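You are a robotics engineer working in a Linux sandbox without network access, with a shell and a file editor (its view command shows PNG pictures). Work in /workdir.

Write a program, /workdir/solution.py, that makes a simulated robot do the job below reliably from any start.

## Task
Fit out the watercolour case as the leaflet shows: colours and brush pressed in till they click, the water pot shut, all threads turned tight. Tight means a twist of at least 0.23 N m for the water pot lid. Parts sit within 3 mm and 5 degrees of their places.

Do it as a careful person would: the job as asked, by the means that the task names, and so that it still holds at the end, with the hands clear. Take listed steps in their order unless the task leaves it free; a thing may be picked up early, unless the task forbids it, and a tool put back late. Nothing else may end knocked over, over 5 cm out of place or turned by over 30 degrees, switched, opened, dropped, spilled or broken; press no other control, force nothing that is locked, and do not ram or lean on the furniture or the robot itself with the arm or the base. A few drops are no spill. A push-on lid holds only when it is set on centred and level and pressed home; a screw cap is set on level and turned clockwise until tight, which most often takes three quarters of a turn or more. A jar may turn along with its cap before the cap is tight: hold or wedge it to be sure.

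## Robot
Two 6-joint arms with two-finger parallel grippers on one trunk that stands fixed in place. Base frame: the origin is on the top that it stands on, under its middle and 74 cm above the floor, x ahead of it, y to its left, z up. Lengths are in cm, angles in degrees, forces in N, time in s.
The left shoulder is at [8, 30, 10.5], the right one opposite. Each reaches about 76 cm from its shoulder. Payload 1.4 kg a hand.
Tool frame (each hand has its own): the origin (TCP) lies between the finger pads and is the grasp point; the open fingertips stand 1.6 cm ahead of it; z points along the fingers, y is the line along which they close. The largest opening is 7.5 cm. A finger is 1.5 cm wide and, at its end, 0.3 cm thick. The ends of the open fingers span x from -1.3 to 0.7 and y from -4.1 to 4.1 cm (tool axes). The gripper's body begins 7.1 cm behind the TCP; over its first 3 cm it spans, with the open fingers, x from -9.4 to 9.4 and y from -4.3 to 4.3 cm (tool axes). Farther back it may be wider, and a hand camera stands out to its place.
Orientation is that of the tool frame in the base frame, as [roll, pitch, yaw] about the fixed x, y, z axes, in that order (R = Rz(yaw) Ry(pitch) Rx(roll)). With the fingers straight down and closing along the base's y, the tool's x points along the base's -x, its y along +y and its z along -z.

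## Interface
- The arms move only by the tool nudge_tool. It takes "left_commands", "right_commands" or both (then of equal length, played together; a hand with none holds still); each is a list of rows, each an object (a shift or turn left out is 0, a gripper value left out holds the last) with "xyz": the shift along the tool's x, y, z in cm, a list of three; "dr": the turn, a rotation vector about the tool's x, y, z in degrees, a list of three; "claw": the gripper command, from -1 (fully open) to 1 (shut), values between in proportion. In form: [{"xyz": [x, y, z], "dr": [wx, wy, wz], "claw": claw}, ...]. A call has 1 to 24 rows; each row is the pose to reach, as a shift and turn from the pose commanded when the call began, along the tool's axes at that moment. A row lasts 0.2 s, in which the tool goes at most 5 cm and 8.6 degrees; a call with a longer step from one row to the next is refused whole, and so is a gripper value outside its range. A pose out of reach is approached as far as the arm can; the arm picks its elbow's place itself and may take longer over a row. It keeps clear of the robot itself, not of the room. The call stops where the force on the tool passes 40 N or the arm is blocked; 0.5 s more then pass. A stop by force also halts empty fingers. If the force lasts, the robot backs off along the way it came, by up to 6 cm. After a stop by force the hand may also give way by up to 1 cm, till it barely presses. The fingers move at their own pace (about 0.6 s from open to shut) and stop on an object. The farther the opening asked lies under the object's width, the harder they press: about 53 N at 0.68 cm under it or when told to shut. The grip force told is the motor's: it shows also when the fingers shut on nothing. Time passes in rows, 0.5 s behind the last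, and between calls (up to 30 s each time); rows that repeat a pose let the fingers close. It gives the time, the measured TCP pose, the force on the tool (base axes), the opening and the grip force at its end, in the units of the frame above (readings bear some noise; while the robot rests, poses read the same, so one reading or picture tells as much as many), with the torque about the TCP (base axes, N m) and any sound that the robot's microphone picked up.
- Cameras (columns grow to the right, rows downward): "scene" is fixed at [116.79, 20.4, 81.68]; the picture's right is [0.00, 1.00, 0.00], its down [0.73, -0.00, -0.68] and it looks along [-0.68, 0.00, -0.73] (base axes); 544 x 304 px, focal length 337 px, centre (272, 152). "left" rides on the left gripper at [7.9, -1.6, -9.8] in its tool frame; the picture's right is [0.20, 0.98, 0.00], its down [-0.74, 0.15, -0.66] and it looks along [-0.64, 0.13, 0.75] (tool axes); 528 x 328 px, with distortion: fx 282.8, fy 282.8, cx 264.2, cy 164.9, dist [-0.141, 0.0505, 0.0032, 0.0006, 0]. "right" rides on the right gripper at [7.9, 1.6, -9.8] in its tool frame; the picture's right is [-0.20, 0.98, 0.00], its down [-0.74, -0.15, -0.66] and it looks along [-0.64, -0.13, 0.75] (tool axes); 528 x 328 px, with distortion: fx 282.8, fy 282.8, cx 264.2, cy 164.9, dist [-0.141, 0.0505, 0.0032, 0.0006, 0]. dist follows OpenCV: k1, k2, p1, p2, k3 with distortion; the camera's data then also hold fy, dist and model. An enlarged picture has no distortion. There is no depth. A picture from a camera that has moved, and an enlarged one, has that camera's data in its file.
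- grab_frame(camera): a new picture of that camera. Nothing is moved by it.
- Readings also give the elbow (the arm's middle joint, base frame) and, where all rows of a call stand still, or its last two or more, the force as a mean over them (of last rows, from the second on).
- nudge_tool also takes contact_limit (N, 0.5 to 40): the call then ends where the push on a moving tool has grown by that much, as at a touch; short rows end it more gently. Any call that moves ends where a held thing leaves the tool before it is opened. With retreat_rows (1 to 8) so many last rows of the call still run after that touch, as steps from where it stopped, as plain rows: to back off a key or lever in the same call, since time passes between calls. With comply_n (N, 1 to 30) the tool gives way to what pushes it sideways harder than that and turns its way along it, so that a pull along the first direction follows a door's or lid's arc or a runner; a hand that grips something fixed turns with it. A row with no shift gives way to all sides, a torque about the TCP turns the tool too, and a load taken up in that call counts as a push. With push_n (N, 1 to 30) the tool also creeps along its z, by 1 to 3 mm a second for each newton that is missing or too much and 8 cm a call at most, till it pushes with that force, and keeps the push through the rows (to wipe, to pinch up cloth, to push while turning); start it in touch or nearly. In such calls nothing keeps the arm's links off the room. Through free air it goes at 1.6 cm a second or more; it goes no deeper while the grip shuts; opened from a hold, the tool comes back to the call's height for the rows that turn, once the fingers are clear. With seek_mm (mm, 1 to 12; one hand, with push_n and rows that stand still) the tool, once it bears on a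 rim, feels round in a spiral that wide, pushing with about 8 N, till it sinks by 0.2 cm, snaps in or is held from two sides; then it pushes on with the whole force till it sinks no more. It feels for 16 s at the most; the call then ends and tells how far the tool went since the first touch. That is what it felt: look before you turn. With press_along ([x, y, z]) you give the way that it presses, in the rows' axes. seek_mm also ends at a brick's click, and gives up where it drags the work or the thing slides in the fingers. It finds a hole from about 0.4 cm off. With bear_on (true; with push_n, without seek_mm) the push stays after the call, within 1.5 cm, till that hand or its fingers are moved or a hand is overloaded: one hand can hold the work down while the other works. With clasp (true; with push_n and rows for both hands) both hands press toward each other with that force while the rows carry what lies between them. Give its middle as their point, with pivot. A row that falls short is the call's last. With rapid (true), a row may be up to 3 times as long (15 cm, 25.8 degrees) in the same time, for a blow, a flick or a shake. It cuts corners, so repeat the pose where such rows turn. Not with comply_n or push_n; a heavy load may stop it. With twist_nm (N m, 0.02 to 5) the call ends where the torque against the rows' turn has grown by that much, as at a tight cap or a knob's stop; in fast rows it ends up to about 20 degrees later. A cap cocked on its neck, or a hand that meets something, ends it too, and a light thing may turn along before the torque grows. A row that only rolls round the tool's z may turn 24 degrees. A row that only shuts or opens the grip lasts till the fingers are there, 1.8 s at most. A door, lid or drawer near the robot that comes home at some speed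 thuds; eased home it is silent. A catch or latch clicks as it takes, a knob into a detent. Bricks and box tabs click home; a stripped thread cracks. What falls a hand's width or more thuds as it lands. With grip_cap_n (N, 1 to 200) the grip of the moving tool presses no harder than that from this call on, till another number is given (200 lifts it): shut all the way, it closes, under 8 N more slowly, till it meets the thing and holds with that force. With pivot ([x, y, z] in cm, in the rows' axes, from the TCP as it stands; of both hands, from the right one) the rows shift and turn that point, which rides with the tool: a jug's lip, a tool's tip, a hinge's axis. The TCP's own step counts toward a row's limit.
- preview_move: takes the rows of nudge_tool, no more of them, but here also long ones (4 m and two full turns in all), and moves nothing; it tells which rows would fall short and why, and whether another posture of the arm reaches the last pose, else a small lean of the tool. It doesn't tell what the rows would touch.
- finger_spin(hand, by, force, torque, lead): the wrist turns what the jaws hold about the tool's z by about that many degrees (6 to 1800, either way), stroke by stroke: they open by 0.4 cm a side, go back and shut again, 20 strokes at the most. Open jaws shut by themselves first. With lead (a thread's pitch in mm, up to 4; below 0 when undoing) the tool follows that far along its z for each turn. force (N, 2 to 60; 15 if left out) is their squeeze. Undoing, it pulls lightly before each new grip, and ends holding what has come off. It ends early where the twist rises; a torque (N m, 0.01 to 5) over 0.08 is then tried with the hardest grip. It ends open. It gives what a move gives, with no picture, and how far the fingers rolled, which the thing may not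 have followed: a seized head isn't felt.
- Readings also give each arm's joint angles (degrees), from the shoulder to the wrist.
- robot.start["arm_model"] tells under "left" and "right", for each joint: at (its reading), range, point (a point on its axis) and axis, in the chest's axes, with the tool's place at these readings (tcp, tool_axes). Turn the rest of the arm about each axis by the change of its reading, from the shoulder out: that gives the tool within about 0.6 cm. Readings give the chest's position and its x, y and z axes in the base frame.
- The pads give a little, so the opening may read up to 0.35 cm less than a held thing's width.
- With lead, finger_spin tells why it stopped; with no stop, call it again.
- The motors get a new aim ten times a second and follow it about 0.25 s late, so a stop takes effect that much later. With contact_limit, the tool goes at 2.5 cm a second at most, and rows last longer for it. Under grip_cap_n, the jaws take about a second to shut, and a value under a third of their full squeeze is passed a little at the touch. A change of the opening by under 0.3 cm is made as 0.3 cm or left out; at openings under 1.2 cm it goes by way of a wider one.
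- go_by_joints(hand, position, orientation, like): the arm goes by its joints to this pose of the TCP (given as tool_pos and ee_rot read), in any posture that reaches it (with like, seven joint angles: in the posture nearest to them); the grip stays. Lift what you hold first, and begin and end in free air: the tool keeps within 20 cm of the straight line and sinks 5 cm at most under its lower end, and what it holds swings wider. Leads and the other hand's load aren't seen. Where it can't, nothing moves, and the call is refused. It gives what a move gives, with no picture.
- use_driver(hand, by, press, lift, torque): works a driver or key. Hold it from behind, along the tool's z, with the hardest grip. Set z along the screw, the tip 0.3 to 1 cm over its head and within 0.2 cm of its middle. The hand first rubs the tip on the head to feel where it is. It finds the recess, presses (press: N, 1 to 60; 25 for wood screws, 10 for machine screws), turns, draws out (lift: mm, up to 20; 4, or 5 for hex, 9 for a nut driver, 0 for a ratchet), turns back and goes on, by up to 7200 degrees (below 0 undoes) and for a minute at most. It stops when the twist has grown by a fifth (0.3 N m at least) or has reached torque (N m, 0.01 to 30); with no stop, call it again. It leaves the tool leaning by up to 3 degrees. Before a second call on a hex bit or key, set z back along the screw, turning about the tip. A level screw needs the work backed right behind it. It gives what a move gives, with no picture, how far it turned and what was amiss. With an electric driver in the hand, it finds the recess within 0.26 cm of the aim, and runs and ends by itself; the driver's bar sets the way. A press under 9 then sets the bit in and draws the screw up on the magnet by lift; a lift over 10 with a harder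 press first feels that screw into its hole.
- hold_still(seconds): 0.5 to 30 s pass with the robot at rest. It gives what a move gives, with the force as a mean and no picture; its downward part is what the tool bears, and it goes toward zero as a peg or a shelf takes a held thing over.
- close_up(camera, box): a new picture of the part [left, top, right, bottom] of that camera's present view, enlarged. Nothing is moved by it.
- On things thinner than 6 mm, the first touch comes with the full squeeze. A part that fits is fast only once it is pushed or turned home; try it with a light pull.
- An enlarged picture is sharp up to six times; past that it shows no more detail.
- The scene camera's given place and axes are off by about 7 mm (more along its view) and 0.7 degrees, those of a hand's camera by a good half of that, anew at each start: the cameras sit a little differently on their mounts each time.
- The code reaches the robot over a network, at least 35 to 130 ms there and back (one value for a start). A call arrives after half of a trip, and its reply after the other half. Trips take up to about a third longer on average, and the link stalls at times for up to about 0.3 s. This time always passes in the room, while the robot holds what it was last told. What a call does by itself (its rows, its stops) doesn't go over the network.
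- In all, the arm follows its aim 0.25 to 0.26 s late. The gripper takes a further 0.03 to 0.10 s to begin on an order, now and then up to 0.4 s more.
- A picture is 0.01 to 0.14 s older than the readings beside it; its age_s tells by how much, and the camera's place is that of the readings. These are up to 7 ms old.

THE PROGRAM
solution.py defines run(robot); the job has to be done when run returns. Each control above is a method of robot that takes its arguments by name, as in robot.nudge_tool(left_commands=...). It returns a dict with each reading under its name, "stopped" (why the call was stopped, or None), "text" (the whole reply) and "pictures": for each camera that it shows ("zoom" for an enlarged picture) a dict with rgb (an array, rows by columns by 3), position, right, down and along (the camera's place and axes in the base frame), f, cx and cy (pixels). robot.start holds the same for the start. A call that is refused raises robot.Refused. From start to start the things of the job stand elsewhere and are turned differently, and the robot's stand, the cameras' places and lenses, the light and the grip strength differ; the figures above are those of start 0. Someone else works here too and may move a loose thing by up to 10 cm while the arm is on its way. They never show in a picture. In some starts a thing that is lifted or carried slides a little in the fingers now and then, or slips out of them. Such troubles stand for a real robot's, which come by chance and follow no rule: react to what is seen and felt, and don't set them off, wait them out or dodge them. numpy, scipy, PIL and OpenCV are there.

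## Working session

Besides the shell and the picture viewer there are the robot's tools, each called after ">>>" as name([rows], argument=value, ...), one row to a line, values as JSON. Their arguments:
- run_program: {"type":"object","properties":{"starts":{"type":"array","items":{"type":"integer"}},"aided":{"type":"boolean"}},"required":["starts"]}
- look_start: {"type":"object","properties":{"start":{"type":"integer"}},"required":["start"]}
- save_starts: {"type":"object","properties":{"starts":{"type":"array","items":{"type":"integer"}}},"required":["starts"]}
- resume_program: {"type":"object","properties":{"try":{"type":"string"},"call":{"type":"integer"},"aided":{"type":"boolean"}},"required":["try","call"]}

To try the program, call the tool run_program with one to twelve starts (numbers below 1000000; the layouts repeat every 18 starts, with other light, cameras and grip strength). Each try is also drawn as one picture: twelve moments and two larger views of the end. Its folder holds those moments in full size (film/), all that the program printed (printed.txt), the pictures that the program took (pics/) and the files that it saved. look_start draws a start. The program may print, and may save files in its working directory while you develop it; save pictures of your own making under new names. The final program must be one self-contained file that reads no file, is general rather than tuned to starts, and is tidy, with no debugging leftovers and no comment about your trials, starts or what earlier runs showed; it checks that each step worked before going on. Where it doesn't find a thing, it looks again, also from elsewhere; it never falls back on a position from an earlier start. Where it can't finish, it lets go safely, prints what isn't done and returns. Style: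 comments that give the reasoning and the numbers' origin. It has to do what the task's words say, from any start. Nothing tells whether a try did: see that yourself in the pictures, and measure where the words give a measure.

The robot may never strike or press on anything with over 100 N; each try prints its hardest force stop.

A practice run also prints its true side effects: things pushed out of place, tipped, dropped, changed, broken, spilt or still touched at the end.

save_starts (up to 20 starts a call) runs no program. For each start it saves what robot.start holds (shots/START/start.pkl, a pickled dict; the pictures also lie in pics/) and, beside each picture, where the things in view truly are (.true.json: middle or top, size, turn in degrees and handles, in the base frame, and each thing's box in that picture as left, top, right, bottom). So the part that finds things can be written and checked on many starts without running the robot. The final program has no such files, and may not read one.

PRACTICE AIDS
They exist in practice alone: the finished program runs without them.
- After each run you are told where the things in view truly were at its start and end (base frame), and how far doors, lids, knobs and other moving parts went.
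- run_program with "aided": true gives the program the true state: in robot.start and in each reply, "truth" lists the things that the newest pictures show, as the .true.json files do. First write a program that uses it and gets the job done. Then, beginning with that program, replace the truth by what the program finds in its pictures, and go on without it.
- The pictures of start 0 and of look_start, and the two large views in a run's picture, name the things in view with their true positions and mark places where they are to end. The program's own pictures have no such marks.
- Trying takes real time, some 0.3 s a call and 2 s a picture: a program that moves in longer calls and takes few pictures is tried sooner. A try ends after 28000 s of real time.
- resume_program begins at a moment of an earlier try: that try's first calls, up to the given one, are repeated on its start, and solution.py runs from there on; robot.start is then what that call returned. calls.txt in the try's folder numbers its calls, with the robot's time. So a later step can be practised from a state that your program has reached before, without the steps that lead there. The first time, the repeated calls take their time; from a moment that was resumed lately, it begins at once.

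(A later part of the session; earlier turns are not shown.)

View /workdir/runs/072_start404/film.png

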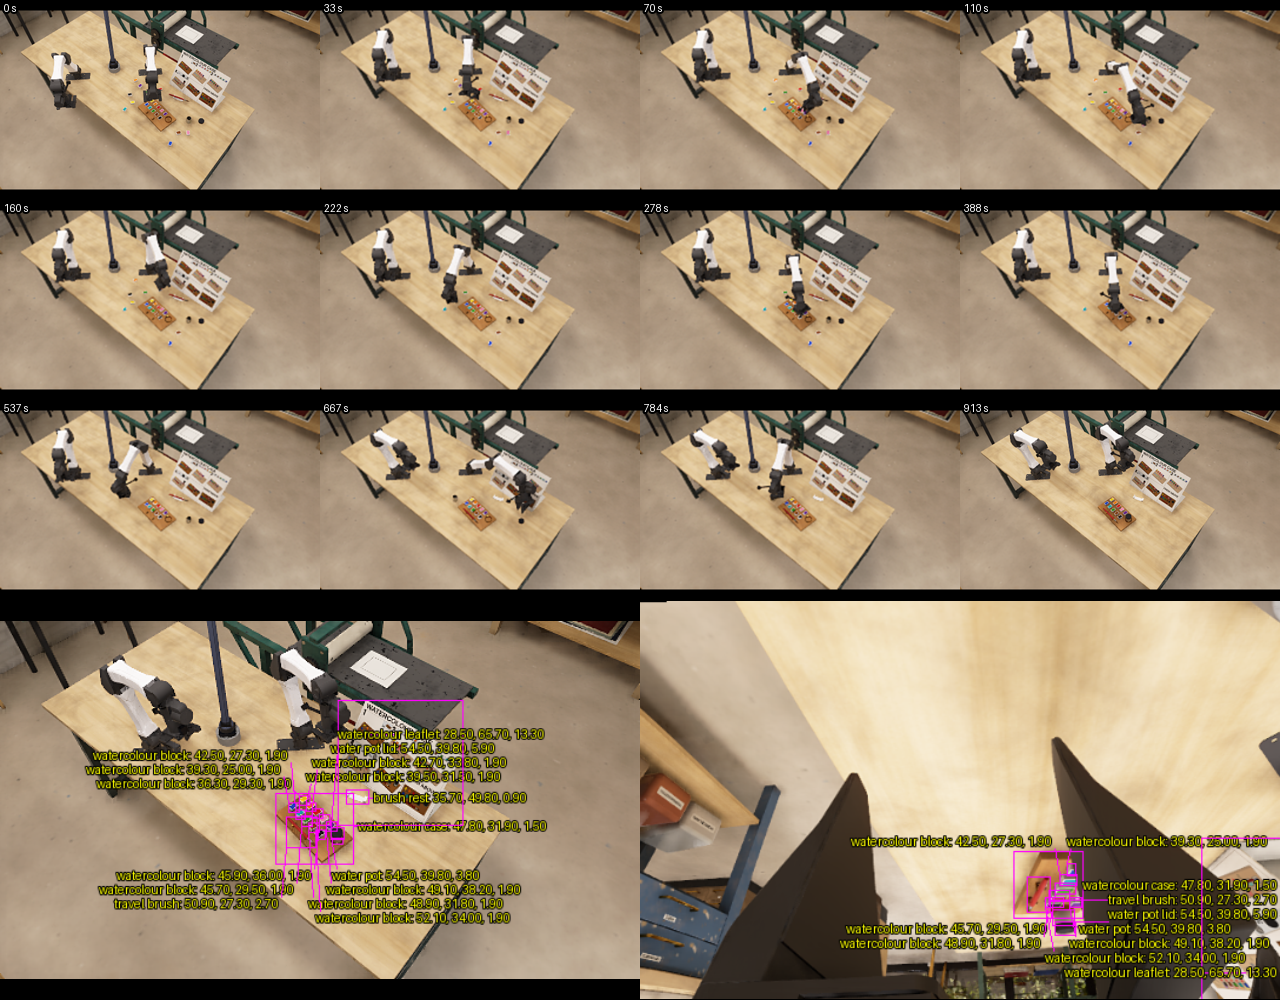

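```bash
cd /workdir; cp solution.py tmp/final_v2.py; ls runs/072_start404; head -c 600 runs/072_start404/calls.txt; echo; cat tmp/callpics.py; grep -n -i "heard\|thud" runs/072_start40*/calls.txt | head -20
```

```text
calls.txt
film
film.png
pics
printed.txt
solution.py
1 0.1 s grab_frame
2 0.7 s close_up
3 0.8 s close_up
4 0.8 s close_up
5 0.9 s close_up
6 1.0 s close_up
7 1.1 s close_up
8 1.1 s close_up
9 1.2 s close_up
10 1.3 s close_up
11 1.3 s close_up
12 1.4 s close_up
13 1.5 s close_up
14 1.6 s close_up
15 1.6 s close_up
16 4.6 s go_by_joints
17 6.7 s nudge_tool
18 7.5 s go_by_joints
19 9.2 s nudge_tool
20 10.3 s hold_still
21 10.3 s grab_frame
22 13.7 s nudge_tool
23 14.8 s hold_still
24 14.8 s grab_frame
25 18.4 s nudge_tool
26 19.4 s hold_still
27 19.5 s grab_frame
28 24.4 s nudge_tool
29 25.5 s hold_still
30 25.6 s grab_frame
31 32.6 s nudge_tool
3
import sys,glob,os,cv2,numpy as np
run=sys.argv[1]; calls=[int(a) for a in sys.argv[2:]]
rows=[l.split() for l in open(f'runs/{run}/calls.txt') if l[0].isdigit()]
pc=[int(r[0]) for r in rows if r[3] in('grab_frame','close_up')]
files=sorted((f for f in glob.glob(f"runs/{run}/pics/*.png") if not os.path.basename(f).startswith("000")),key=lambda f:int(os.path.basename(f).split("_")[0]))
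print(len(pc),len(files),[os.path.basename(f) for f in files[-2:]])
ims=[]
for c in calls:
    k=pc.index(c)+1
    f=[files[k-1]]; print(c,os.path.basename(f[0]))
    if not f: print('none',c,k); continue
    im=cv2.resize(cv2.imread(f[0]),(528,328)); cv2.putText(im,str(c),(5,20),0,0.7,(255,255,0),2); ims.append(im)
while len(ims)%3: ims.append(np.zeros_like(ims[0]))
cv2.imwrite('tmp/a.png',np.vstack([np.hstack(ims[i:i+3]) for i in range(0,len(ims),3)]))
```

>>> run_program(starts=[406,407,408,409,410,411])

```text
start 406: the program ran to its end; ended at 678 s after 503 calls; force stops 0; side effects: none; picture: runs/073_start406/film.png
truly, at the start (base frame, cm): watercolour case middle [21.6, -17.0, 1.5], turned -98.0 degrees; water pot middle [29.6, -38.1, 2.2], turned -82.0 degrees; watercolour block middle [13.3, 1.9, 0.8], turned -84.0 degrees; watercolour block middle [33.0, 16.5, 0.8], turned -46.0 degrees; watercolour block middle [37.1, -4.1, 0.8], turned -85.0 degrees; watercolour block middle [34.5, 8.0, 0.8], turned -118.0 degrees; watercolour block middle [9.0, 6.6, 0.8], turned -57.0 degrees; watercolour block middle [19.8, 5.8, 0.8], turned -61.0 degrees; watercolour block middle [22.7, -41.1, 0.8], turned -115.0 degrees; watercolour block middle [17.5, 11.5, 0.8], turned -127.0 degrees; water pot lid middle [32.4, -49.4, 0.7], turned 117.0 degrees; travel brush middle [35.2, -18.2, 1.8], turned -95.0 degrees; brush rest middle [35.2, -17.6, 0.9], turned -95.0 degrees; watercolour leaflet middle [54.0, -12.3, 13.3], turned -95.0 degrees; etching press drive gear middle [72.2, 30.0, 7.0], turned to 0.0 degrees (shut 0.0, open 360.0)
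truly, at the end (base frame, cm): watercolour case middle [21.5, -17.1, 1.5], turned -97.0 degrees; water pot middle [22.7, -27.4, 3.8], turned -145.0 degrees; watercolour block middle [27.3, -6.8, 1.9], turned -97.0 degrees; watercolour block middle [26.8, -10.7, 1.9], turned -98.0 degrees; watercolour block middle [26.2, -14.6, 1.9], turned -98.0 degrees; watercolour block middle [25.7, -18.4, 1.9], turned 83.0 degrees; watercolour block middle [25.2, -22.3, 1.9], turned -96.0 degrees; watercolour block middle [22.1, -6.2, 1.9], turned 83.0 degrees; watercolour block middle [21.6, -10.0, 1.9], turned -97.0 degrees; watercolour block middle [21.1, -13.9, 1.9], turned -97.0 degrees; watercolour block middle [20.6, -17.8, 1.9], turned 83.0 degrees; watercolour block middle [20.1, -21.6, 1.9], turned -97.0 degrees; water pot lid middle [22.7, -27.4, 5.9], turned 62.0 degrees; travel brush middle [15.9, -16.2, 2.7], turned -98.0 degrees; brush rest middle [35.2, -17.6, 0.9], turned -95.0 degrees; watercolour leaflet middle [54.0, -12.3, 13.3], turned -95.0 degrees
truly, parts that move: etching press drive gear turns from 0 (shut) to 360 (open) degrees: 0 at the start, 0 to 0 on the way, 0 at the end
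All parts are in place.

start 407: the program ran to its end; ended at 801 s after 598 calls; force stops 0; side effects: none; picture: runs/073_start407/film.png
truly, at the start (base frame, cm): watercolour case middle [43.0, -34.1, 1.5], turned -41.0 degrees; water pot middle [62.8, -44.4, 2.2], turned -38.0 degrees; watercolour block middle [26.0, -26.5, 0.8], turned -85.0 degrees; watercolour block middle [23.2, -5.6, 0.8], turned -24.0 degrees; watercolour block middle [40.6, -14.2, 0.8], turned -12.0 degrees; watercolour block middle [57.0, -53.2, 0.8], turned -23.0 degrees; watercolour block middle [24.3, -19.5, 0.8], turned -69.0 degrees; watercolour block middle [63.7, -62.2, 0.8], turned -7.0 degrees; watercolour block middle [21.2, -15.0, 0.8], turned -62.0 degrees; watercolour block middle [31.5, -17.3, 0.8], turned -86.0 degrees; watercolour block middle [56.0, -46.0, 0.8], turned -46.0 degrees; watercolour block middle [13.8, -10.7, 0.8], turned -24.0 degrees; water pot lid middle [71.3, -42.5, 0.7], turned 140.0 degrees; travel brush middle [56.8, -30.6, 1.8], turned -55.0 degrees; etching press drive gear middle [44.0, 36.9, 7.0], turned to 0.0 degrees (shut 0.0, open 360.0); etching press roller middle [59.1, 52.0, 16.3], turned to 0.0 degrees (shut 0.0, open 360.0)
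truly, at the end (base frame, cm): watercolour case middle [43.0, -34.2, 1.5], turned -41.0 degrees; water pot middle [52.4, -38.8, 3.8], turned -120.0 degrees; watercolour block middle [37.6, -23.7, 1.9], turned -40.0 degrees; watercolour block middle [40.6, -26.3, 1.9], turned 139.0 degrees; watercolour block middle [43.5, -28.8, 1.9], turned -41.0 degrees; watercolour block middle [46.5, -31.4, 1.9], turned -41.0 degrees; watercolour block middle [49.4, -33.9, 1.9], turned -41.0 degrees; watercolour block middle [34.2, -27.6, 1.9], turned -40.0 degrees; watercolour block middle [37.2, -30.2, 1.9], turned -40.0 degrees; watercolour block middle [40.1, -32.7, 1.9], turned 139.0 degrees; watercolour block middle [43.1, -35.3, 1.9], turned -41.0 degrees; watercolour block middle [46.0, -37.8, 1.9], turned -41.0 degrees; water pot lid middle [52.4, -38.8, 5.9], turned 168.0 degrees; travel brush middle [39.2, -38.3, 2.7], turned -41.0 degrees; etching press drive gear middle [44.0, 36.9, 7.0], turned to 0.0 degrees (shut 0.0, open 360.0); brush rest middle [56.5, -30.1, 0.9], turned -55.0 degrees
truly, parts that move: etching press drive gear turns from 0 (shut) to 360 (open) degrees: 0 at the start, 0 to 0 on the way, 0 at the end; etching press roller turns from 0 (shut) to 360 (open) degrees: 0 at the start, 0 to 0 on the way, 0 at the end
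All parts are in place.

start 408: the program ran to its end; ended at 1060 s after 760 calls; force stops 0; side effects: none; picture: runs/073_start408/film.png
truly, at the start (base frame, cm): watercolour case middle [49.1, 33.9, 1.5], turned 70.0 degrees; water pot middle [56.2, 57.6, 2.2], turned 36.0 degrees; watercolour block middle [35.4, 16.2, 0.8], turned 56.0 degrees; watercolour block middle [20.7, 11.4, 0.8], turned 53.0 degrees; watercolour block middle [70.4, 50.8, 0.8], turned 31.0 degrees; watercolour block middle [24.2, 20.2, 0.8], turned 18.0 degrees; watercolour block middle [80.2, 47.3, 0.8], turned 78.0 degrees; watercolour block middle [40.6, 12.9, 0.8], turned 20.0 degrees; watercolour block middle [70.8, 41.1, 0.8], turned 43.0 degrees; watercolour block middle [30.1, 1.1, 0.8], turned -6.0 degrees; water pot lid middle [66.5, 56.9, 0.7], turned -145.0 degrees; travel brush middle [40.8, 51.4, 1.8], turned 57.0 degrees; brush rest middle [40.4, 50.9, 0.9], turned 57.0 degrees; watercolour leaflet middle [29.4, 66.7, 13.3], turned 49.0 degrees
truly, at the end (base frame, cm): watercolour case middle [49.2, 33.9, 1.5], turned 69.0 degrees; water pot middle [50.3, 44.3, 3.8], turned 45.0 degrees; watercolour block middle [41.2, 25.3, 1.9], turned -111.0 degrees; watercolour block middle [42.6, 28.9, 1.9], turned 69.0 degrees; watercolour block middle [44.0, 32.6, 1.9], turned 70.0 degrees; watercolour block middle [45.3, 36.2, 1.9], turned 69.0 degrees; watercolour block middle [46.7, 39.9, 1.9], turned 69.0 degrees; watercolour block middle [46.1, 23.4, 1.9], turned 69.0 degrees; watercolour block middle [47.4, 27.1, 1.9], turned 69.0 degrees; watercolour block middle [48.8, 30.7, 1.9], turned 69.0 degrees; watercolour block middle [50.2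, 34.4, 1.9], turned 69.0 degrees; watercolour block middle [51.6, 38.0, 1.9], turned 69.0 degrees; water pot lid middle [50.3, 44.3, 5.9], turned -43.0 degrees; travel brush middle [54.4, 31.8, 2.7], turned 69.0 degrees; brush rest middle [40.4, 50.9, 0.9], turned 57.0 degrees; watercolour leaflet middle [29.4, 66.7, 13.3], turned 49.0 degrees
truly, parts that move: etching press drive gear turns from 0 (shut) to 360 (open) degrees: 0 at the start, 0 to 0 on the way, 0 at the end
All parts are in place.

start 409: the program ran to its end; ended at 873 s after 660 calls; force stops 0; side effects: none; picture: runs/073_start409/film.png
truly, at the start (base frame, cm): watercolour case middle [42.7, -32.5, 1.5], turned -36.0 degrees; water pot middle [63.4, -42.1, 2.2], turned -43.0 degrees; watercolour block middle [19.9, -31.9, 0.8], turned -97.0 degrees; watercolour block middle [24.6, 1.1, 0.8], turned -66.0 degrees; watercolour block middle [26.9, -10.9, 0.8], turned -20.0 degrees; watercolour block middle [49.2, -57.5, 0.8], turned -31.0 degrees; watercolour block middle [36.6, -12.8, 0.8], turned -77.0 degrees; watercolour block middle [57.4, -63.7, 0.8], turned -77.0 degrees; watercolour block middle [17.9, -26.3, 0.8], turned -41.0 degrees; watercolour block middle [27.9, -16.6, 0.8], turned -56.0 degrees; watercolour block middle [39.5, -52.5, 0.8], turned -84.0 degrees; watercolour block middle [26.9, -3.6, 0.8], turned -53.0 degrees; water pot lid middle [64.9, -53.7, 0.7], turned 142.0 degrees; travel brush middle [59.7, -28.6, 1.8], turned -35.0 degrees; etching press drive gear middle [44.0, 36.9, 7.0], turned to 0.0 degrees (shut 0.0, open 360.0); etching press roller middle [59.1, 52.0, 16.3], turned to 0.0 degrees (shut 0.0, open 360.0)
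truly, at the end (base frame, cm): watercolour case middle [42.8, -32.5, 1.5], turned -36.0 degrees; water pot middle [52.5, -36.3, 3.8], turned 27.0 degrees; watercolour block middle [36.6, -22.5, 1.9], turned -37.0 degrees; watercolour block middle [39.8, -24.8, 1.9], turned 142.0 degrees; watercolour block middle [42.9, -27.1, 1.9], turned -36.0 degrees; watercolour block middle [46.1, -29.4, 1.9], turned -36.0 degrees; watercolour block middle [49.2, -31.7, 1.9], turned 144.0 degrees; watercolour block middle [33.6, -26.7, 1.9], turned -36.0 degrees; watercolour block middle [36.7, -29.0, 1.9], turned -37.0 degrees; watercolour block middle [39.9, -31.3, 1.9], turned -36.0 degrees; watercolour block middle [43.0, -33.6, 1.9], turned -36.0 degrees; watercolour block middle [46.2, -35.9, 1.9], turned -37.0 degrees; water pot lid middle [52.5, -36.3, 5.9], turned -46.0 degrees; travel brush middle [39.4, -36.9, 2.7], turned -36.0 degrees; etching press drive gear middle [44.0, 36.9, 7.0], turned to 0.0 degrees (shut 0.0, open 360.0)
truly, parts that move: etching press drive gear turns from 0 (shut) to 360 (open) degrees: 0 at the start, 0 to 0 on the way, 0 at the end; etching press roller turns from 0 (shut) to 360 (open) degrees: 0 at the start, 0 to 0 on the way, 0 at the end
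click_in: the fingers don't get round the pink
click_in: the orange doesn't go into its place
All parts are in place.

start 410: the program ran to its end; ended at 845 s after 590 calls; force stops 0; side effects: none; picture: runs/073_start410/film.png
truly, at the start (base frame, cm): watercolour case middle [48.3, -39.6, 1.5], turned -48.0 degrees; water pot middle [69.9, -42.1, 2.2], turned -45.0 degrees; watercolour block middle [31.2, -30.9, 0.8], turned -80.0 degrees; watercolour block middle [30.2, -12.7, 0.8], turned -6.0 degrees; watercolour block middle [34.7, -20.0, 0.8], turned -26.0 degrees; watercolour block middle [51.4, -60.3, 0.8], turned -49.0 degrees; watercolour block middle [44.4, -18.4, 0.8], turned -45.0 degrees; watercolour block middle [66.0, -68.0, 0.8], turned -73.0 degrees; watercolour block middle [22.1, -29.2, 0.8], turned -45.0 degrees; watercolour block middle [35.9, -27.4, 0.8], turned -63.0 degrees; watercolour block middle [47.3, -58.2, 0.8], turned -48.0 degrees; watercolour block middle [18.8, -25.4, 0.8], turned -49.0 degrees; water pot lid middle [61.8, -53.0, 0.7], turned 128.0 degrees; travel brush middle [54.0, -25.1, 1.8], turned -38.0 degrees; etching press drive gear middle [51.1, 29.8, 7.0], turned to 0.0 degrees (shut 0.0, open 360.0); etching press roller middle [66.2, 45.0, 16.3], turned to 0.0 degrees (shut 0.0, open 360.0)
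truly, at the end (base frame, cm): watercolour case middle [48.2, -39.6, 1.5], turned -48.0 degrees; water pot middle [57.0, -45.3, 3.8], turned 47.0 degrees; watercolour block middle [44.2, -28.6, 1.9], turned -48.0 degrees; watercolour block middle [46.8, -31.4, 1.9], turned -48.0 degrees; watercolour block middle [49.4, -34.3, 1.9], turned -48.0 degrees; watercolour block middle [52.0, -37.2, 1.9], turned -48.0 degrees; watercolour block middle [54.6, -40.1, 1.9], turned -48.0 degrees; watercolour block middle [40.3, -32.0, 1.9], turned -48.0 degrees; watercolour block middle [42.9, -34.9, 1.9], turned -48.0 degrees; watercolour block middle [45.6, -37.8, 1.9], turned -49.0 degrees; watercolour block middle [48.2, -40.7, 1.9], turned -48.0 degrees; watercolour block middle [50.8, -43.6, 1.9], turned -48.0 degrees; water pot lid middle [57.0, -45.3, 5.9], turned 111.0 degrees; travel brush middle [44.0, -43.2, 2.7], turned -48.0 degrees; etching press drive gear middle [51.1, 29.8, 7.0], turned to 0.0 degrees (shut 0.0, open 360.0); brush rest middle [53.5, -24.7, 0.9], turned -38.0 degrees
truly, parts that move: etching press drive gear turns from 0 (shut) to 360 (open) degrees: 0 at the start, 0 to 0 on the way, 0 at the end; etching press roller turns from 0 (shut) to 360 (open) degrees: 0 at the start, 0 to 0 on the way, 0 at the end
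click_in: the black doesn't go into its place
click_in: the green doesn't go into its place
All parts are in place.

start 411: the simulator could not run this start; take another
```

>>> run_program(starts=[412,413,414,415,416,417,429])

```text
start 412: the program ran to its end; ended at 867 s after 667 calls; force stops 0; side effects: none; picture: runs/074_start412/film.png
truly, at the start (base frame, cm): watercolour case middle [43.3, -33.7, 1.5], turned -42.0 degrees; water pot middle [59.9, -46.7, 2.2], turned -67.0 degrees; watercolour block middle [21.7, -27.3, 0.8], turned -72.0 degrees; watercolour block middle [30.1, -6.7, 0.8], turned -43.0 degrees; watercolour block middle [38.5, -7.4, 0.8], turned -36.0 degrees; watercolour block middle [48.6, -57.8, 0.8], turned -45.0 degrees; watercolour block middle [37.4, -14.0, 0.8], turned -26.0 degrees; watercolour block middle [63.1, -61.6, 0.8], turned -31.0 degrees; watercolour block middle [28.3, -12.4, 0.8], turned -41.0 degrees; watercolour block middle [21.8, -19.7, 0.8], turned -20.0 degrees; watercolour block middle [40.4, -52.0, 0.8], turned -50.0 degrees; watercolour block middle [9.8, -15.6, 0.8], turned -33.0 degrees; water pot lid middle [68.7, -50.3, 0.7], turned 126.0 degrees; travel brush middle [59.0, -31.7, 1.8], turned -42.0 degrees; etching press drive gear middle [44.0, 36.9, 7.0], turned to 0.0 degrees (shut 0.0, open 360.0); etching press roller middle [59.1, 52.0, 16.3], turned to 0.0 degrees (shut 0.0, open 360.0)
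truly, at the end (base frame, cm): watercolour case middle [43.3, -33.6, 1.5], turned -42.0 degrees; water pot middle [52.4, -38.4, 3.8], turned -154.0 degrees; watercolour block middle [38.1, -23.0, 1.9], turned -43.0 degrees; watercolour block middle [41.0, -25.7, 1.9], turned -42.0 degrees; watercolour block middle [43.9, -28.3, 1.9], turned -42.0 degrees; watercolour block middle [46.8, -30.9, 1.9], turned -42.0 degrees; watercolour block middle [49.7, -33.5, 1.9], turned -42.0 degrees; watercolour block middle [34.7, -26.9, 1.9], turned -42.0 degrees; watercolour block middle [37.5, -29.5, 1.9], turned 137.0 degrees; watercolour block middle [40.4, -32.1, 1.9], turned -42.0 degrees; watercolour block middle [43.3, -34.7, 1.9], turned -42.0 degrees; watercolour block middle [46.2, -37.4, 1.9], turned -42.0 degrees; water pot lid middle [52.4, -38.4, 5.9], turned -10.0 degrees; travel brush middle [39.4, -37.7, 2.7], turned -42.0 degrees; etching press drive gear middle [44.0, 36.9, 7.0], turned to 0.0 degrees (shut 0.0, open 360.0)
truly, parts that move: etching press drive gear turns from 0 (shut) to 360 (open) degrees: 0 at the start, 0 to 0 on the way, 0 at the end; etching press roller turns from 0 (shut) to 360 (open) degrees: 0 at the start, 0 to 0 on the way, 0 at the end; etching press bearings slides from 0 (shut) to 4 (open) mm: 0 at the start, 0 to 0 on the way, 0 at the end
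click_in: the yellow doesn't go into its place
click_in: the blue doesn't go into its place
All parts are in place.

start 413: the program ran to its end; ended at 685 s after 516 calls; force stops 0; side effects: none; picture: runs/074_start413/film.png
truly, at the start (base frame, cm): watercolour case middle [43.7, -33.8, 1.5], turned -38.0 degrees; water pot middle [60.9, -43.9, 2.2], turned -24.0 degrees; watercolour block middle [21.7, -30.0, 0.8], turned -60.0 degrees; watercolour block middle [23.5, -20.4, 0.8], turned -22.0 degrees; watercolour block middle [23.5, -9.2, 0.8], turned -25.0 degrees; watercolour block middle [46.0, -56.9, 0.8], turned -20.0 degrees; watercolour block middle [25.7, -13.2, 0.8], turned -47.0 degrees; watercolour block middle [72.9, -55.5, 0.8], turned -76.0 degrees; watercolour block middle [15.3, -21.8, 0.8], turned -24.0 degrees; watercolour block middle [46.9, -14.6, 0.8], turned -89.0 degrees; watercolour block middle [41.4, -50.1, 0.8], turned -60.0 degrees; watercolour block middle [20.4, -24.7, 0.8], turned -37.0 degrees; water pot lid middle [61.5, -59.2, 0.7], turned 132.0 degrees; travel brush middle [56.7, -27.2, 1.8], turned -51.0 degrees; etching press drive gear middle [44.0, 36.9, 7.0], turned to 0.0 degrees (shut 0.0, open 360.0); etching press roller middle [59.1, 52.0, 16.3], turned to 0.0 degrees (shut 0.0, open 360.0)
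truly, at the end (base frame, cm): watercolour case middle [43.6, -33.8, 1.5], turned -38.0 degrees; water pot middle [53.2, -38.0, 3.8], turned -140.0 degrees; watercolour block middle [37.8, -23.6, 1.9], turned -38.0 degrees; watercolour block middle [40.8, -26.0, 1.9], turned -38.0 degrees; watercolour block middle [43.9, -28.4, 1.9], turned -38.0 degrees; watercolour block middle [47.0, -30.8, 1.9], turned -38.0 degrees; watercolour block middle [50.1, -33.2, 1.9], turned 142.0 degrees; watercolour block middle [34.6, -27.7, 1.9], turned -38.0 degrees; watercolour block middle [37.6, -30.1, 1.9], turned -39.0 degrees; watercolour block middle [40.7, -32.5, 1.9], turned -38.0 degrees; watercolour block middle [43.8, -34.9, 1.9], turned -38.0 degrees; watercolour block middle [46.9, -37.3, 1.9], turned -38.0 degrees; water pot lid middle [53.2, -38.0, 5.9], turned -31.0 degrees; travel brush middle [40.1, -38.1, 2.7], turned -38.0 degrees; etching press drive gear middle [44.0, 36.9, 7.0], turned to 0.0 degrees (shut 0.0, open 360.0)
truly, parts that move: etching press drive gear turns from 0 (shut) to 360 (open) degrees: 0 at the start, 0 to 0 on the way, 0 at the end; etching press roller turns from 0 (shut) to 360 (open) degrees: 0 at the start, 0 to 0 on the way, 0 at the end
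All parts are in place.

start 414: the program ran to its end; ended at 967 s after 730 calls; force stops 0; side effects: none; picture: runs/074_start414/film.png
truly, at the start (base frame, cm): watercolour case middle [46.6, 30.1, 1.5], turned 45.0 degrees; water pot middle [57.9, 46.5, 2.2], turned 51.0 degrees; watercolour block middle [51.6, 10.6, 0.8], turned 32.0 degrees; watercolour block middle [34.1, 2.2, 0.8], turned 56.0 degrees; watercolour block middle [24.4, 10.3, 0.8], turned 75.0 degrees; watercolour block middle [68.8, 44.0, 0.8], turned 57.0 degrees; watercolour block middle [18.4, 20.9, 0.8], turned 61.0 degrees; watercolour block middle [81.0, 39.8, 0.8], turned 73.0 degrees; watercolour block middle [35.4, 13.5, 0.8], turned 72.0 degrees; watercolour block middle [27.0, 16.9, 0.8], turned 21.0 degrees; watercolour block middle [64.9, 30.8, 0.8], turned 37.0 degrees; watercolour block middle [29.0, -5.3, 0.8], turned 57.0 degrees; water pot lid middle [59.9, 59.4, 0.7], turned -116.0 degrees; travel brush middle [45.1, 46.8, 1.8], turned 47.0 degrees; brush rest middle [44.6, 46.3, 0.9], turned 47.0 degrees; watercolour leaflet middle [29.2, 56.3, 13.3], turned 39.0 degrees
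truly, at the end (base frame, cm): watercolour case middle [46.6, 30.2, 1.5], turned 45.0 degrees; water pot middle [52.0, 39.1, 3.8], turned 135.0 degrees; watercolour block middle [35.7, 25.6, 1.9], turned 44.0 degrees; watercolour block middle [38.5, 28.4, 1.9], turned -136.0 degrees; watercolour block middle [41.3, 31.1, 1.9], turned -135.0 degrees; watercolour block middle [44.1, 33.9, 1.9], turned -136.0 degrees; watercolour block middle [46.9, 36.6, 1.9], turned -135.0 degrees; watercolour block middle [39.4, 21.9, 1.9], turned -136.0 degrees; watercolour block middle [42.2, 24.7, 1.9], turned -136.0 degrees; watercolour block middle [44.9, 27.4, 1.9], turned 43.0 degrees; watercolour block middle [47.7, 30.1, 1.9], turned 44.0 degrees; watercolour block middle [50.5, 32.9, 1.9], turned 44.0 degrees; water pot lid middle [52.0, 39.1, 5.9], turned -161.0 degrees; travel brush middle [50.4, 26.1, 2.7], turned 44.0 degrees; watercolour leaflet middle [29.2, 56.3, 13.3], turned 39.0 degrees; brush rest middle [44.6, 46.3, 0.9], turned 47.0 degrees
click_in: the orange doesn't go into its place
click_in: the blue doesn't go into its place
All parts are in place.

start 415: the program ran to its end; ended at 711 s after 540 calls; force stops 0; side effects: none; picture: runs/074_start415/film.png
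truly, at the start (base frame, cm): watercolour case middle [43.5, -33.6, 1.5], turned -60.0 degrees; water pot middle [67.0, -37.1, 2.2], turned -19.0 degrees; watercolour block middle [26.6, -23.1, 0.8], turned -65.0 degrees; watercolour block middle [27.3, -4.5, 0.8], turned -16.0 degrees; watercolour block middle [26.6, -11.5, 0.8], turned -40.0 degrees; watercolour block middle [50.1, -62.4, 0.8], turned -26.0 degrees; watercolour block middle [45.3, -11.9, 0.8], turned -53.0 degrees; watercolour block middle [58.9, -52.1, 0.8], turned -37.0 degrees; watercolour block middle [21.4, -31.7, 0.8], turned -26.0 degrees; watercolour block middle [31.1, -15.1, 0.8], turned -52.0 degrees; watercolour block middle [39.8, -50.9, 0.8], turned -73.0 degrees; watercolour block middle [14.9, -27.8, 0.8], turned -68.0 degrees; water pot lid middle [65.6, -55.1, 0.7], turned 152.0 degrees; travel brush middle [52.8, -22.3, 1.8], turned -46.0 degrees; etching press drive gear middle [44.0, 36.9, 7.0], turned to 0.0 degrees (shut 0.0, open 360.0); etching press roller middle [59.1, 52.0, 16.3], turned to 0.0 degrees (shut 0.0, open 360.0)
truly, at the end (base frame, cm): watercolour case middle [43.5, -33.6, 1.5], turned -60.0 degrees; water pot middle [50.9, -41.1, 3.8], turned -56.0 degrees; watercolour block middle [41.8, -22.0, 1.9], turned -60.0 degrees; watercolour block middle [43.8, -25.4, 1.9], turned -59.0 degrees; watercolour block middle [45.7, -28.7, 1.9], turned 120.0 degrees; watercolour block middle [47.7, -32.1, 1.9], turned -58.0 degrees; watercolour block middle [49.7, -35.5, 1.9], turned -60.0 degrees; watercolour block middle [37.3, -24.6, 1.9], turned -59.0 degrees; watercolour block middle [39.3, -28.0, 1.9], turned -59.0 degrees; watercolour block middle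 [41.3, -31.4, 1.9], turned -60.0 degrees; watercolour block middle [43.2, -34.7, 1.9], turned -59.0 degrees; watercolour block middle [45.2, -38.1, 1.9], turned 120.0 degrees; water pot lid middle [50.9, -41.1, 5.9], turned -122.0 degrees; travel brush middle [38.6, -36.4, 2.7], turned -60.0 degrees; etching press drive gear middle [44.0, 36.9, 7.0], turned to 0.0 degrees (shut 0.0, open 360.0)
truly, parts that move: etching press drive gear turns from 0 (shut) to 360 (open) degrees: 0 at the start, 0 to 0 on the way, 0 at the end; etching press roller turns from 0 (shut) to 360 (open) degrees: 0 at the start, 0 to 0 on the way, 0 at the end
shut_pot: the grip missed the lid
All parts are in place.

start 416: the program ran to its end; ended at 949 s after 689 calls; force stops 0; side effects: none; picture: runs/074_start416/film.png
truly, at the start (base frame, cm): watercolour case middle [46.8, 27.6, 1.5], turned 29.0 degrees; water pot middle [67.9, 35.3, 2.2], turned 46.0 degrees; watercolour block middle [35.3, 10.6, 0.8], turned 15.0 degrees; watercolour block middle [12.9, 11.9, 0.8], turned 89.0 degrees; watercolour block middle [24.3, 11.7, 0.8], turned 57.0 degrees; watercolour block middle [73.1, 40.8, 0.8], turned 48.0 degrees; watercolour block middle [18.1, 22.2, 0.8], turned 55.0 degrees; watercolour block middle [72.3, 56.2, 0.8], turned 70.0 degrees; watercolour block middle [47.8, 6.5, 0.8], turned 33.0 degrees; watercolour block middle [28.3, 16.2, 0.8], turned 72.0 degrees; watercolour block middle [59.9, 42.0, 0.8], turned 66.0 degrees; watercolour block middle [16.2, 6.7, 0.8], turned 15.0 degrees; water pot lid middle [68.3, 50.9, 0.7], turned -130.0 degrees; travel brush middle [39.2, 40.3, 1.8], turned 49.0 degrees; brush rest middle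 [38.8, 39.8, 0.9], turned 49.0 degrees; watercolour leaflet middle [31.5, 54.6, 13.3], turned 48.0 degrees
truly, at the end (base frame, cm): watercolour case middle [46.8, 27.6, 1.5], turned 29.0 degrees; water pot middle [54.4, 34.7, 3.8], turned 131.0 degrees; watercolour block middle [35.2, 26.2, 1.9], turned 28.0 degrees; watercolour block middle [38.6, 28.1, 1.9], turned -152.0 degrees; watercolour block middle [42.0, 29.9, 1.9], turned -152.0 degrees; watercolour block middle [45.4, 31.8, 1.9], turned -152.0 degrees; watercolour block middle [48.8, 33.7, 1.9], turned 28.0 degrees; watercolour block middle [37.7, 21.6, 1.9], turned -151.0 degrees; watercolour block middle [41.1, 23.5, 1.9], turned 29.0 degrees; watercolour block middle [44.5, 25.4, 1.9], turned -152.0 degrees; watercolour block middle [47.9, 27.3, 1.9], turned 28.0 degrees; watercolour block middle [51.3, 29.2, 1.9], turned -151.0 degrees; water pot lid middle [54.4, 34.7, 5.9], turned -161.0 degrees; travel brush middle [49.4, 22.6, 2.7], turned 29.0 degrees; watercolour leaflet middle [29.1, 57.6, 13.3], turned 39.0 degrees; brush rest middle [38.8, 39.8, 0.9], turned 49.0 degrees
truly, parts that move: etching press drive gear turns from 0 (shut) to 360 (open) degrees: 0 at the start, 0 to 0 on the way, 0 at the end
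All parts are in place.

start 417: the program ran to its end; ended at 732 s after 565 calls; force stops 0; side effects: none; picture: runs/074_start417/film.png
truly, at the start (base frame, cm): watercolour case middle [43.7, -32.4, 1.5], turned -38.0 degrees; water pot middle [61.6, -29.9, 2.2], turned -56.0 degrees; watercolour block middle [25.0, -39.3, 0.8], turned -52.0 degrees; watercolour block middle [14.2, -17.4, 0.8], turned -64.0 degrees; watercolour block middle [26.5, -5.3, 0.8], turned -68.0 degrees; watercolour block middle [60.6, -47.8, 0.8], turned -29.0 degrees; watercolour block middle [36.5, -8.6, 0.8], turned -70.0 degrees; watercolour block middle [73.4, -51.2, 0.8], turned -77.0 degrees; watercolour block middle [23.8, -16.4, 0.8], turned -47.0 degrees; watercolour block middle [31.5, -17.1, 0.8], turned -44.0 degrees; watercolour block middle [42.7, -50.0, 0.8], turned -93.0 degrees; watercolour block middle [21.5, -23.2, 0.8], turned -63.0 degrees; water pot lid middle [65.2, -57.7, 0.7], turned 155.0 degrees; travel brush middle [52.7, -18.3, 1.8], turned -19.0 degrees; etching press drive gear middle [44.0, 36.9, 7.0], turned to 0.0 degrees (shut 0.0, open 360.0); watercolour leaflet middle [62.2, -4.5, 13.3], turned -45.0 degrees
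truly, at the end (base frame, cm): watercolour case middle [43.6, -32.4, 1.5], turned -38.0 degrees; water pot middle [53.1, -36.4, 3.8], turned 34.0 degrees; watercolour block middle [37.6, -22.3, 1.9], turned -37.0 degrees; watercolour block middle [40.7, -24.7, 1.9], turned -38.0 degrees; watercolour block middle [43.8, -27.0, 1.9], turned 142.0 degrees; watercolour block middle [46.9, -29.4, 1.9], turned -38.0 degrees; watercolour block middle [50.0, -31.8, 1.9], turned 143.0 degrees; watercolour block middle [34.4, -26.4, 1.9], turned -38.0 degrees; watercolour block middle [37.5, -28.8, 1.9], turned -37.0 degrees; watercolour block middle [40.6, -31.2, 1.9], turned -38.0 degrees; watercolour block middle [43.7, -33.5, 1.9], turned -38.0 degrees; watercolour block middle [46.8, -35.9, 1.9], turned -38.0 degrees; water pot lid middle [53.1, -36.4, 5.9], turned 104.0 degrees; travel brush middle [40.0, -36.8, 2.7], turned -38.0 degrees; etching press drive gear middle [44.0, 36.9, 7.0], turned to 0.0 degrees (shut 0.0, open 360.0)
truly, parts that move: etching press drive gear turns from 0 (shut) to 360 (open) degrees: 0 at the start, 0 to 0 on the way, 0 at the end; etching press roller turns from 0 (shut) to 360 (open) degrees: 0 at the start, 0 to 0 on the way, 0 at the end
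All parts are in place.

start 429: the program ran to its end; ended at 938 s after 659 calls; force stops 0; side effects: none; picture: runs/074_start429/film.png
truly, at the start (base frame, cm): watercolour case middle [48.3, 27.1, 1.5], turned 63.0 degrees; water pot middle [55.7, 50.7, 2.2], turned 52.0 degrees; watercolour block middle [37.5, 5.9, 0.8], turned 33.0 degrees; watercolour block middle [19.3, 8.9, 0.8], turned 61.0 degrees; watercolour block middle [22.9, 12.8, 0.8], turned 79.0 degrees; watercolour block middle [71.1, 35.0, 0.8], turned 64.0 degrees; watercolour block middle [25.2, 21.4, 0.8], turned 56.0 degrees; watercolour block middle [71.9, 47.0, 0.8], turned 31.0 degrees; watercolour block middle [30.2, 4.2, 0.8], turned 50.0 degrees; watercolour block middle [32.3, 12.0, 0.8], turned 73.0 degrees; watercolour block middle [62.0, 45.7, 0.8], turned 58.0 degrees; watercolour block middle [28.8, 16.6, 0.8], turned 24.0 degrees; water pot lid middle [63.3, 58.0, 0.7], turned -149.0 degrees; travel brush middle [38.4, 39.7, 1.8], turned 40.0 degrees; watercolour leaflet middle [30.4, 53.5, 13.3], turned 47.0 degrees; brush rest middle [37.9, 39.3, 0.9], turned 40.0 degrees
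truly, at the end (base frame, cm): watercolour case middle [48.3, 27.1, 1.5], turned 63.0 degrees; water pot middle [50.6, 37.3, 3.8], turned 86.0 degrees; watercolour block middle [39.5, 19.4, 1.9], turned 63.0 degrees; watercolour block middle [41.2, 22.9, 1.9], turned 63.0 degrees; watercolour block middle [43.0, 26.4, 1.9], turned -117.0 degrees; watercolour block middle [44.8, 29.8, 1.9], turned -117.0 degrees; watercolour block middle [46.5, 33.3, 1.9], turned 62.0 degrees; watercolour block middle [44.1, 17.1, 1.9], turned -117.0 degrees; watercolour block middle [45.9, 20.5, 1.9], turned -117.0 degrees; watercolour block middle [47.6, 24.0, 1.9], turned 63.0 degrees; watercolour block middle [49.4, 27.5, 1.9], turned 63.0 degrees; watercolour block middle [51.2, 31.0, 1.9], turned 63.0 degrees; water pot lid middle [50.6, 37.3, 5.9], turned 165.0 degrees; travel brush middle [53.2, 24.5, 2.7], turned 63.0 degrees; watercolour leaflet middle [28.4, 56.3, 13.3], turned 39.0 degrees; brush rest middle [37.9, 39.3, 0.9], turned 40.0 degrees
All parts are in place.
```

```bash
cd /workdir; awk '$4=="grab_frame" && $1>480 {printf "%s(%s) ", $1, $2}' runs/072_start404/calls.txt; echo; awk '$4=="hold_still" && $1>480 {printf "%s(%s) ", $1, $2}' runs/072_start404/calls.txt
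```

```text
481(618.6) 484(623.8) 487(633.7) 489(637.0) 500(653.1) 507(667.2) 523(690.0) 526(694.1) 535(706.8) 542(717.5) 550(731.0) 552(732.8) 592(818.9) 595(828.9) 614(853.4) 622(865.4) 631(878.2) 633(883.0) 643(895.0) 648(899.4) 655(908.3) 
483(623.8) 519(683.0) 
```

```bash
cd /workdir; sed -n '548,600p' runs/072_start404/calls.txt | awk '{printf "%s:%s:%s ", $1,$2,substr($4,1,5)}'; echo; ./py tmp/callpics.py 072_start404 542 550 552 592 595 614 622 631 633
```

```text
548:729.2:nudge 549:731.0:nudge 550:731.0:grab_ 551:732.8:nudge 552:732.8:grab_ 553:735.5:nudge 554:736.4:nudge 555:737.6:nudge 556:739.2:nudge 557:743.2:nudge 558:743.9:nudge 559:749.3:nudge 560:752.1:nudge 561:752.9:nudge 562:753.8:nudge 563:759.2:nudge 564:761.8:nudge 565:762.8:nudge 566:764.2:nudge 567:765.0:nudge 568:770.4:nudge 569:773.0:nudge 570:773.7:nudge 571:774.7:nudge 572:780.1:nudge 573:782.7:nudge 574:783.7:nudge 575:785.1:nudge 576:785.9:nudge 577:791.3:nudge 578:793.9:nudge 579:794.7:nudge 580:795.6:nudge 581:801.0:nudge 582:803.6:nudge 583:804.5:nudge 584:805.5:nudge 585:807.0:nudge 586:807.8:nudge 587:813.2:nudge 588:815.7:nudge 589:816.5:nudge 590:817.7:nudge 591:818.9:nudge 592:818.9:grab_ 593:823.4:nudge 594:828.8:nudge 595:828.9:grab_ 596:830.5:nudge 597:832.1:nudge 598:833.5:nudge 599:834.6:nudge 600:835.8:nudge 
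100 100 ['701_left.png', '708_left.png']
542 591_left.png
550 599_left.png
552 601_left.png
592 643_left.png
595 647_left.png
614 666_left.png
622 674_left.png
631 684_left.png
633 686_left.png
```

View /workdir/tmp/a.png

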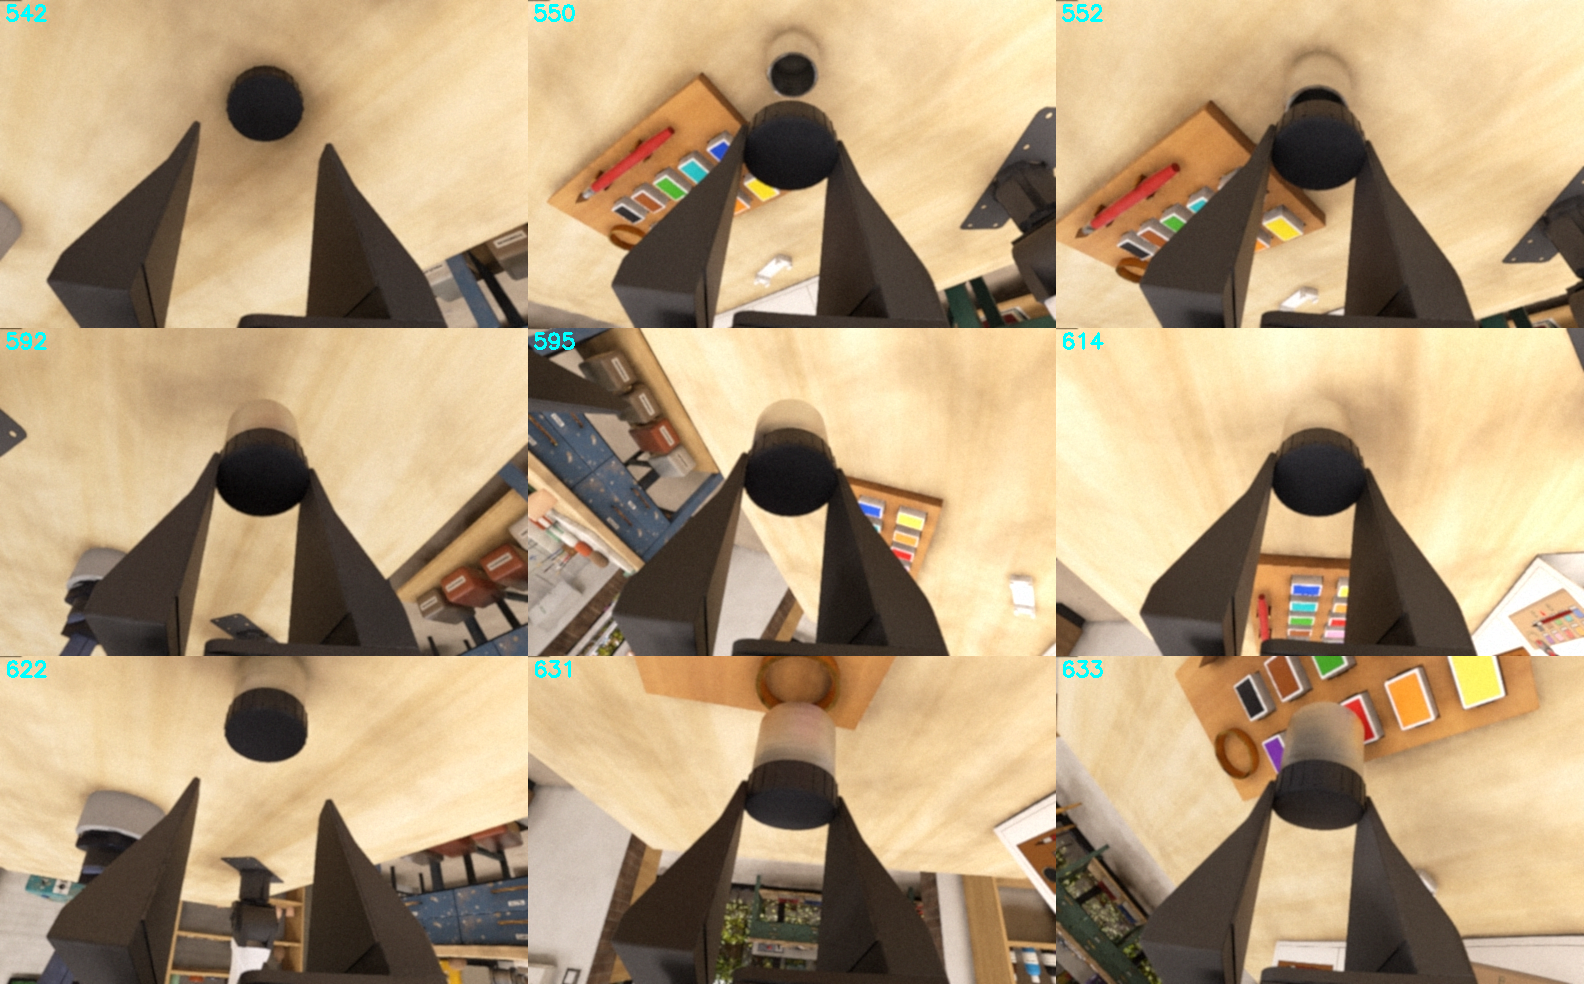

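```bash
cd /workdir; sed -n '500,548p' runs/072_start404/calls.txt | awk '{printf "%s:%s:%s ", $1,$2,substr($4,1,5)}'; echo; ./py tmp/callpics.py 072_start404 500 507 523 526 535 542; cp tmp/a.png tmp/b.png; awk '($4=="grab_frame"||$4=="hold_still") && $1>400 {printf "%s%s ", $1, ($4=="hold_still"?"h":"")}' runs/074_start415/calls.txt
```

```text
500:653.1:grab_ 501:654.6:nudge 502:655.7:nudge 503:657.0:nudge 504:658.4:nudge 505:664.0:nudge 506:667.1:nudge 507:667.2:grab_ 508:670.9:nudge 509:671.0:previ 510:673.4:nudge 511:674.3:nudge 512:675.3:nudge 513:676.3:nudge 514:677.3:nudge 515:678.6:nudge 516:679.6:nudge 517:680.8:nudge 518:681.9:nudge 519:683.0:hold_ 520:683.8:go_by 521:686.4:nudge 522:689.9:nudge 523:690.0:grab_ 524:694.0:nudge 525:694.0:previ 526:694.1:grab_ 527:695.7:nudge 528:696.6:nudge 529:697.8:nudge 530:698.8:nudge 531:700.2:nudge 532:701.6:nudge 533:706.7:nudge 534:706.8:previ 535:706.8:grab_ 536:708.3:nudge 537:709.6:nudge 538:710.6:nudge 539:712.0:nudge 540:717.4:nudge 541:717.5:previ 542:717.5:grab_ 543:718.9:nudge 544:719.9:nudge 545:720.9:nudge 546:722.4:nudge 547:723.7:nudge 548:729.2:nudge 
100 100 ['701_left.png', '708_left.png']
500 547_left.png
507 555_left.png
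523 571_left.png
526 574_left.png
535 584_left.png
542 591_left.png
406 419h 423 425 440 447 453 455 488 492 510 517 524 526 532 539 
```

View /workdir/tmp/b.png

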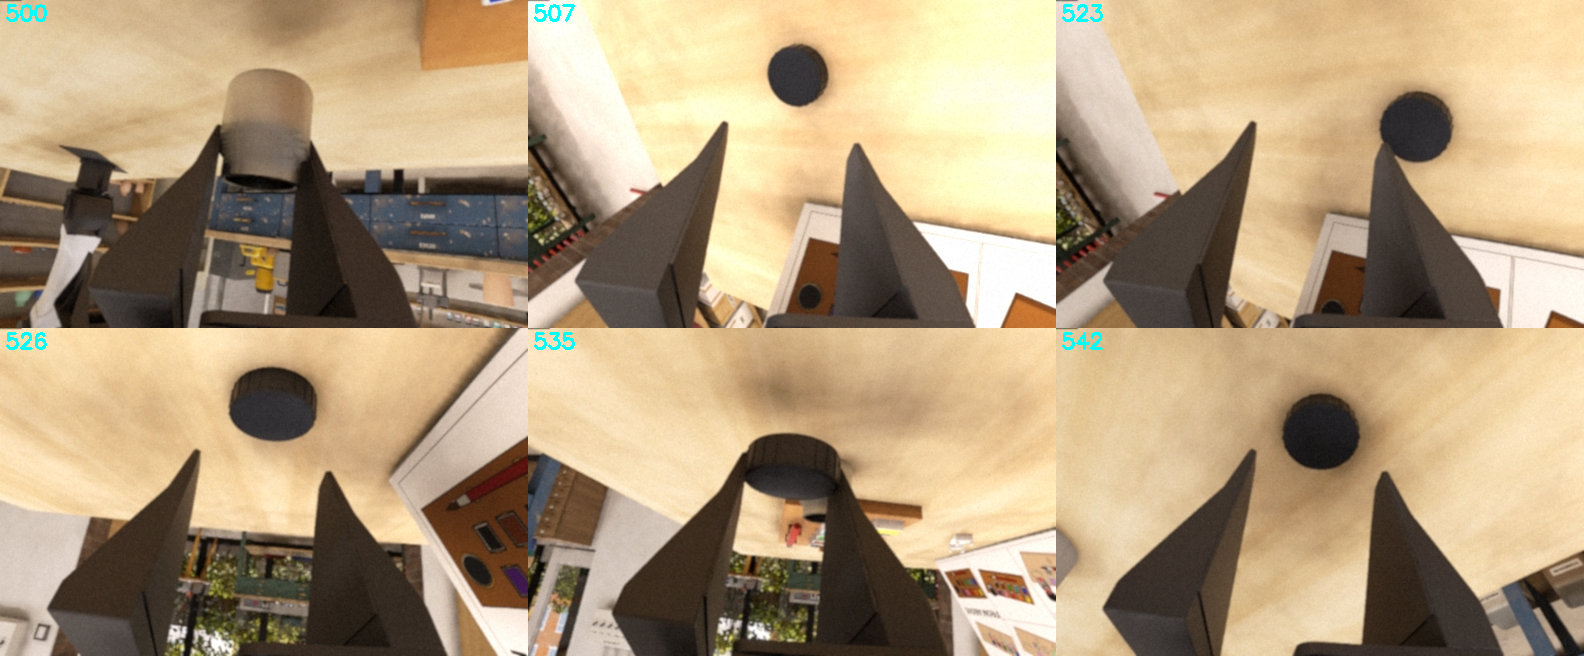

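```bash
cd /workdir; grep -l "slipped out" runs/*/printed.txt | tr '\n' ' '; echo; for d in runs/0[4-7]*; do grep -h -E "^(click_in|seat_pot|shut_pot|survey|ready_other_hand|press_again|clear_off):" $d/printed.txt; done | sed -E 's/(yellow|orange|red|pink|purple|blue|teal|green|brown|black)/COLOUR/' | cut -c1-90 | sort | uniq -c | sort -rn | head -30; ls runs | wc -l; grep -h -i "thud" runs/*/printed.txt | cut -c1-160 | sort | uniq -c | sort -rn | head
```

```text
     12 click_in: the place of the brush is out of reach
      9 click_in: the COLOUR doesn't go into its place
      6 shut_pot: the lid is nowhere to be seen
      6 click_in: the COLOUR is out of reach
      3 shut_pot: the grip missed the lid
      3 ready_other_hand: the hand's camera does not find the case
      3 click_in: the hand has no room at the place of the COLOUR
      3 click_in: the COLOUR doesn't click
      2 seat_pot: the shut pot doesn't go into its place
      2 click_in: the arm was stopped: stopped in row 13 (right hand): the arm was blocked (arm ne
      1 shut_pot: the way leaves the arm's reach
      1 shut_pot: the robot refused: it found no way there; nothing moved
      1 shut_pot: the other hand missed the pot
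      1 shut_pot: the lid's thread has not taken
      1 click_in: the hand met something: stopped in row 1 (right hand): the arm was blocked (arm 
      1 click_in: the fingers don't get round the COLOUR
      1 click_in: the brush doesn't click
      1 click_in: no place to set the COLOUR down
130
```

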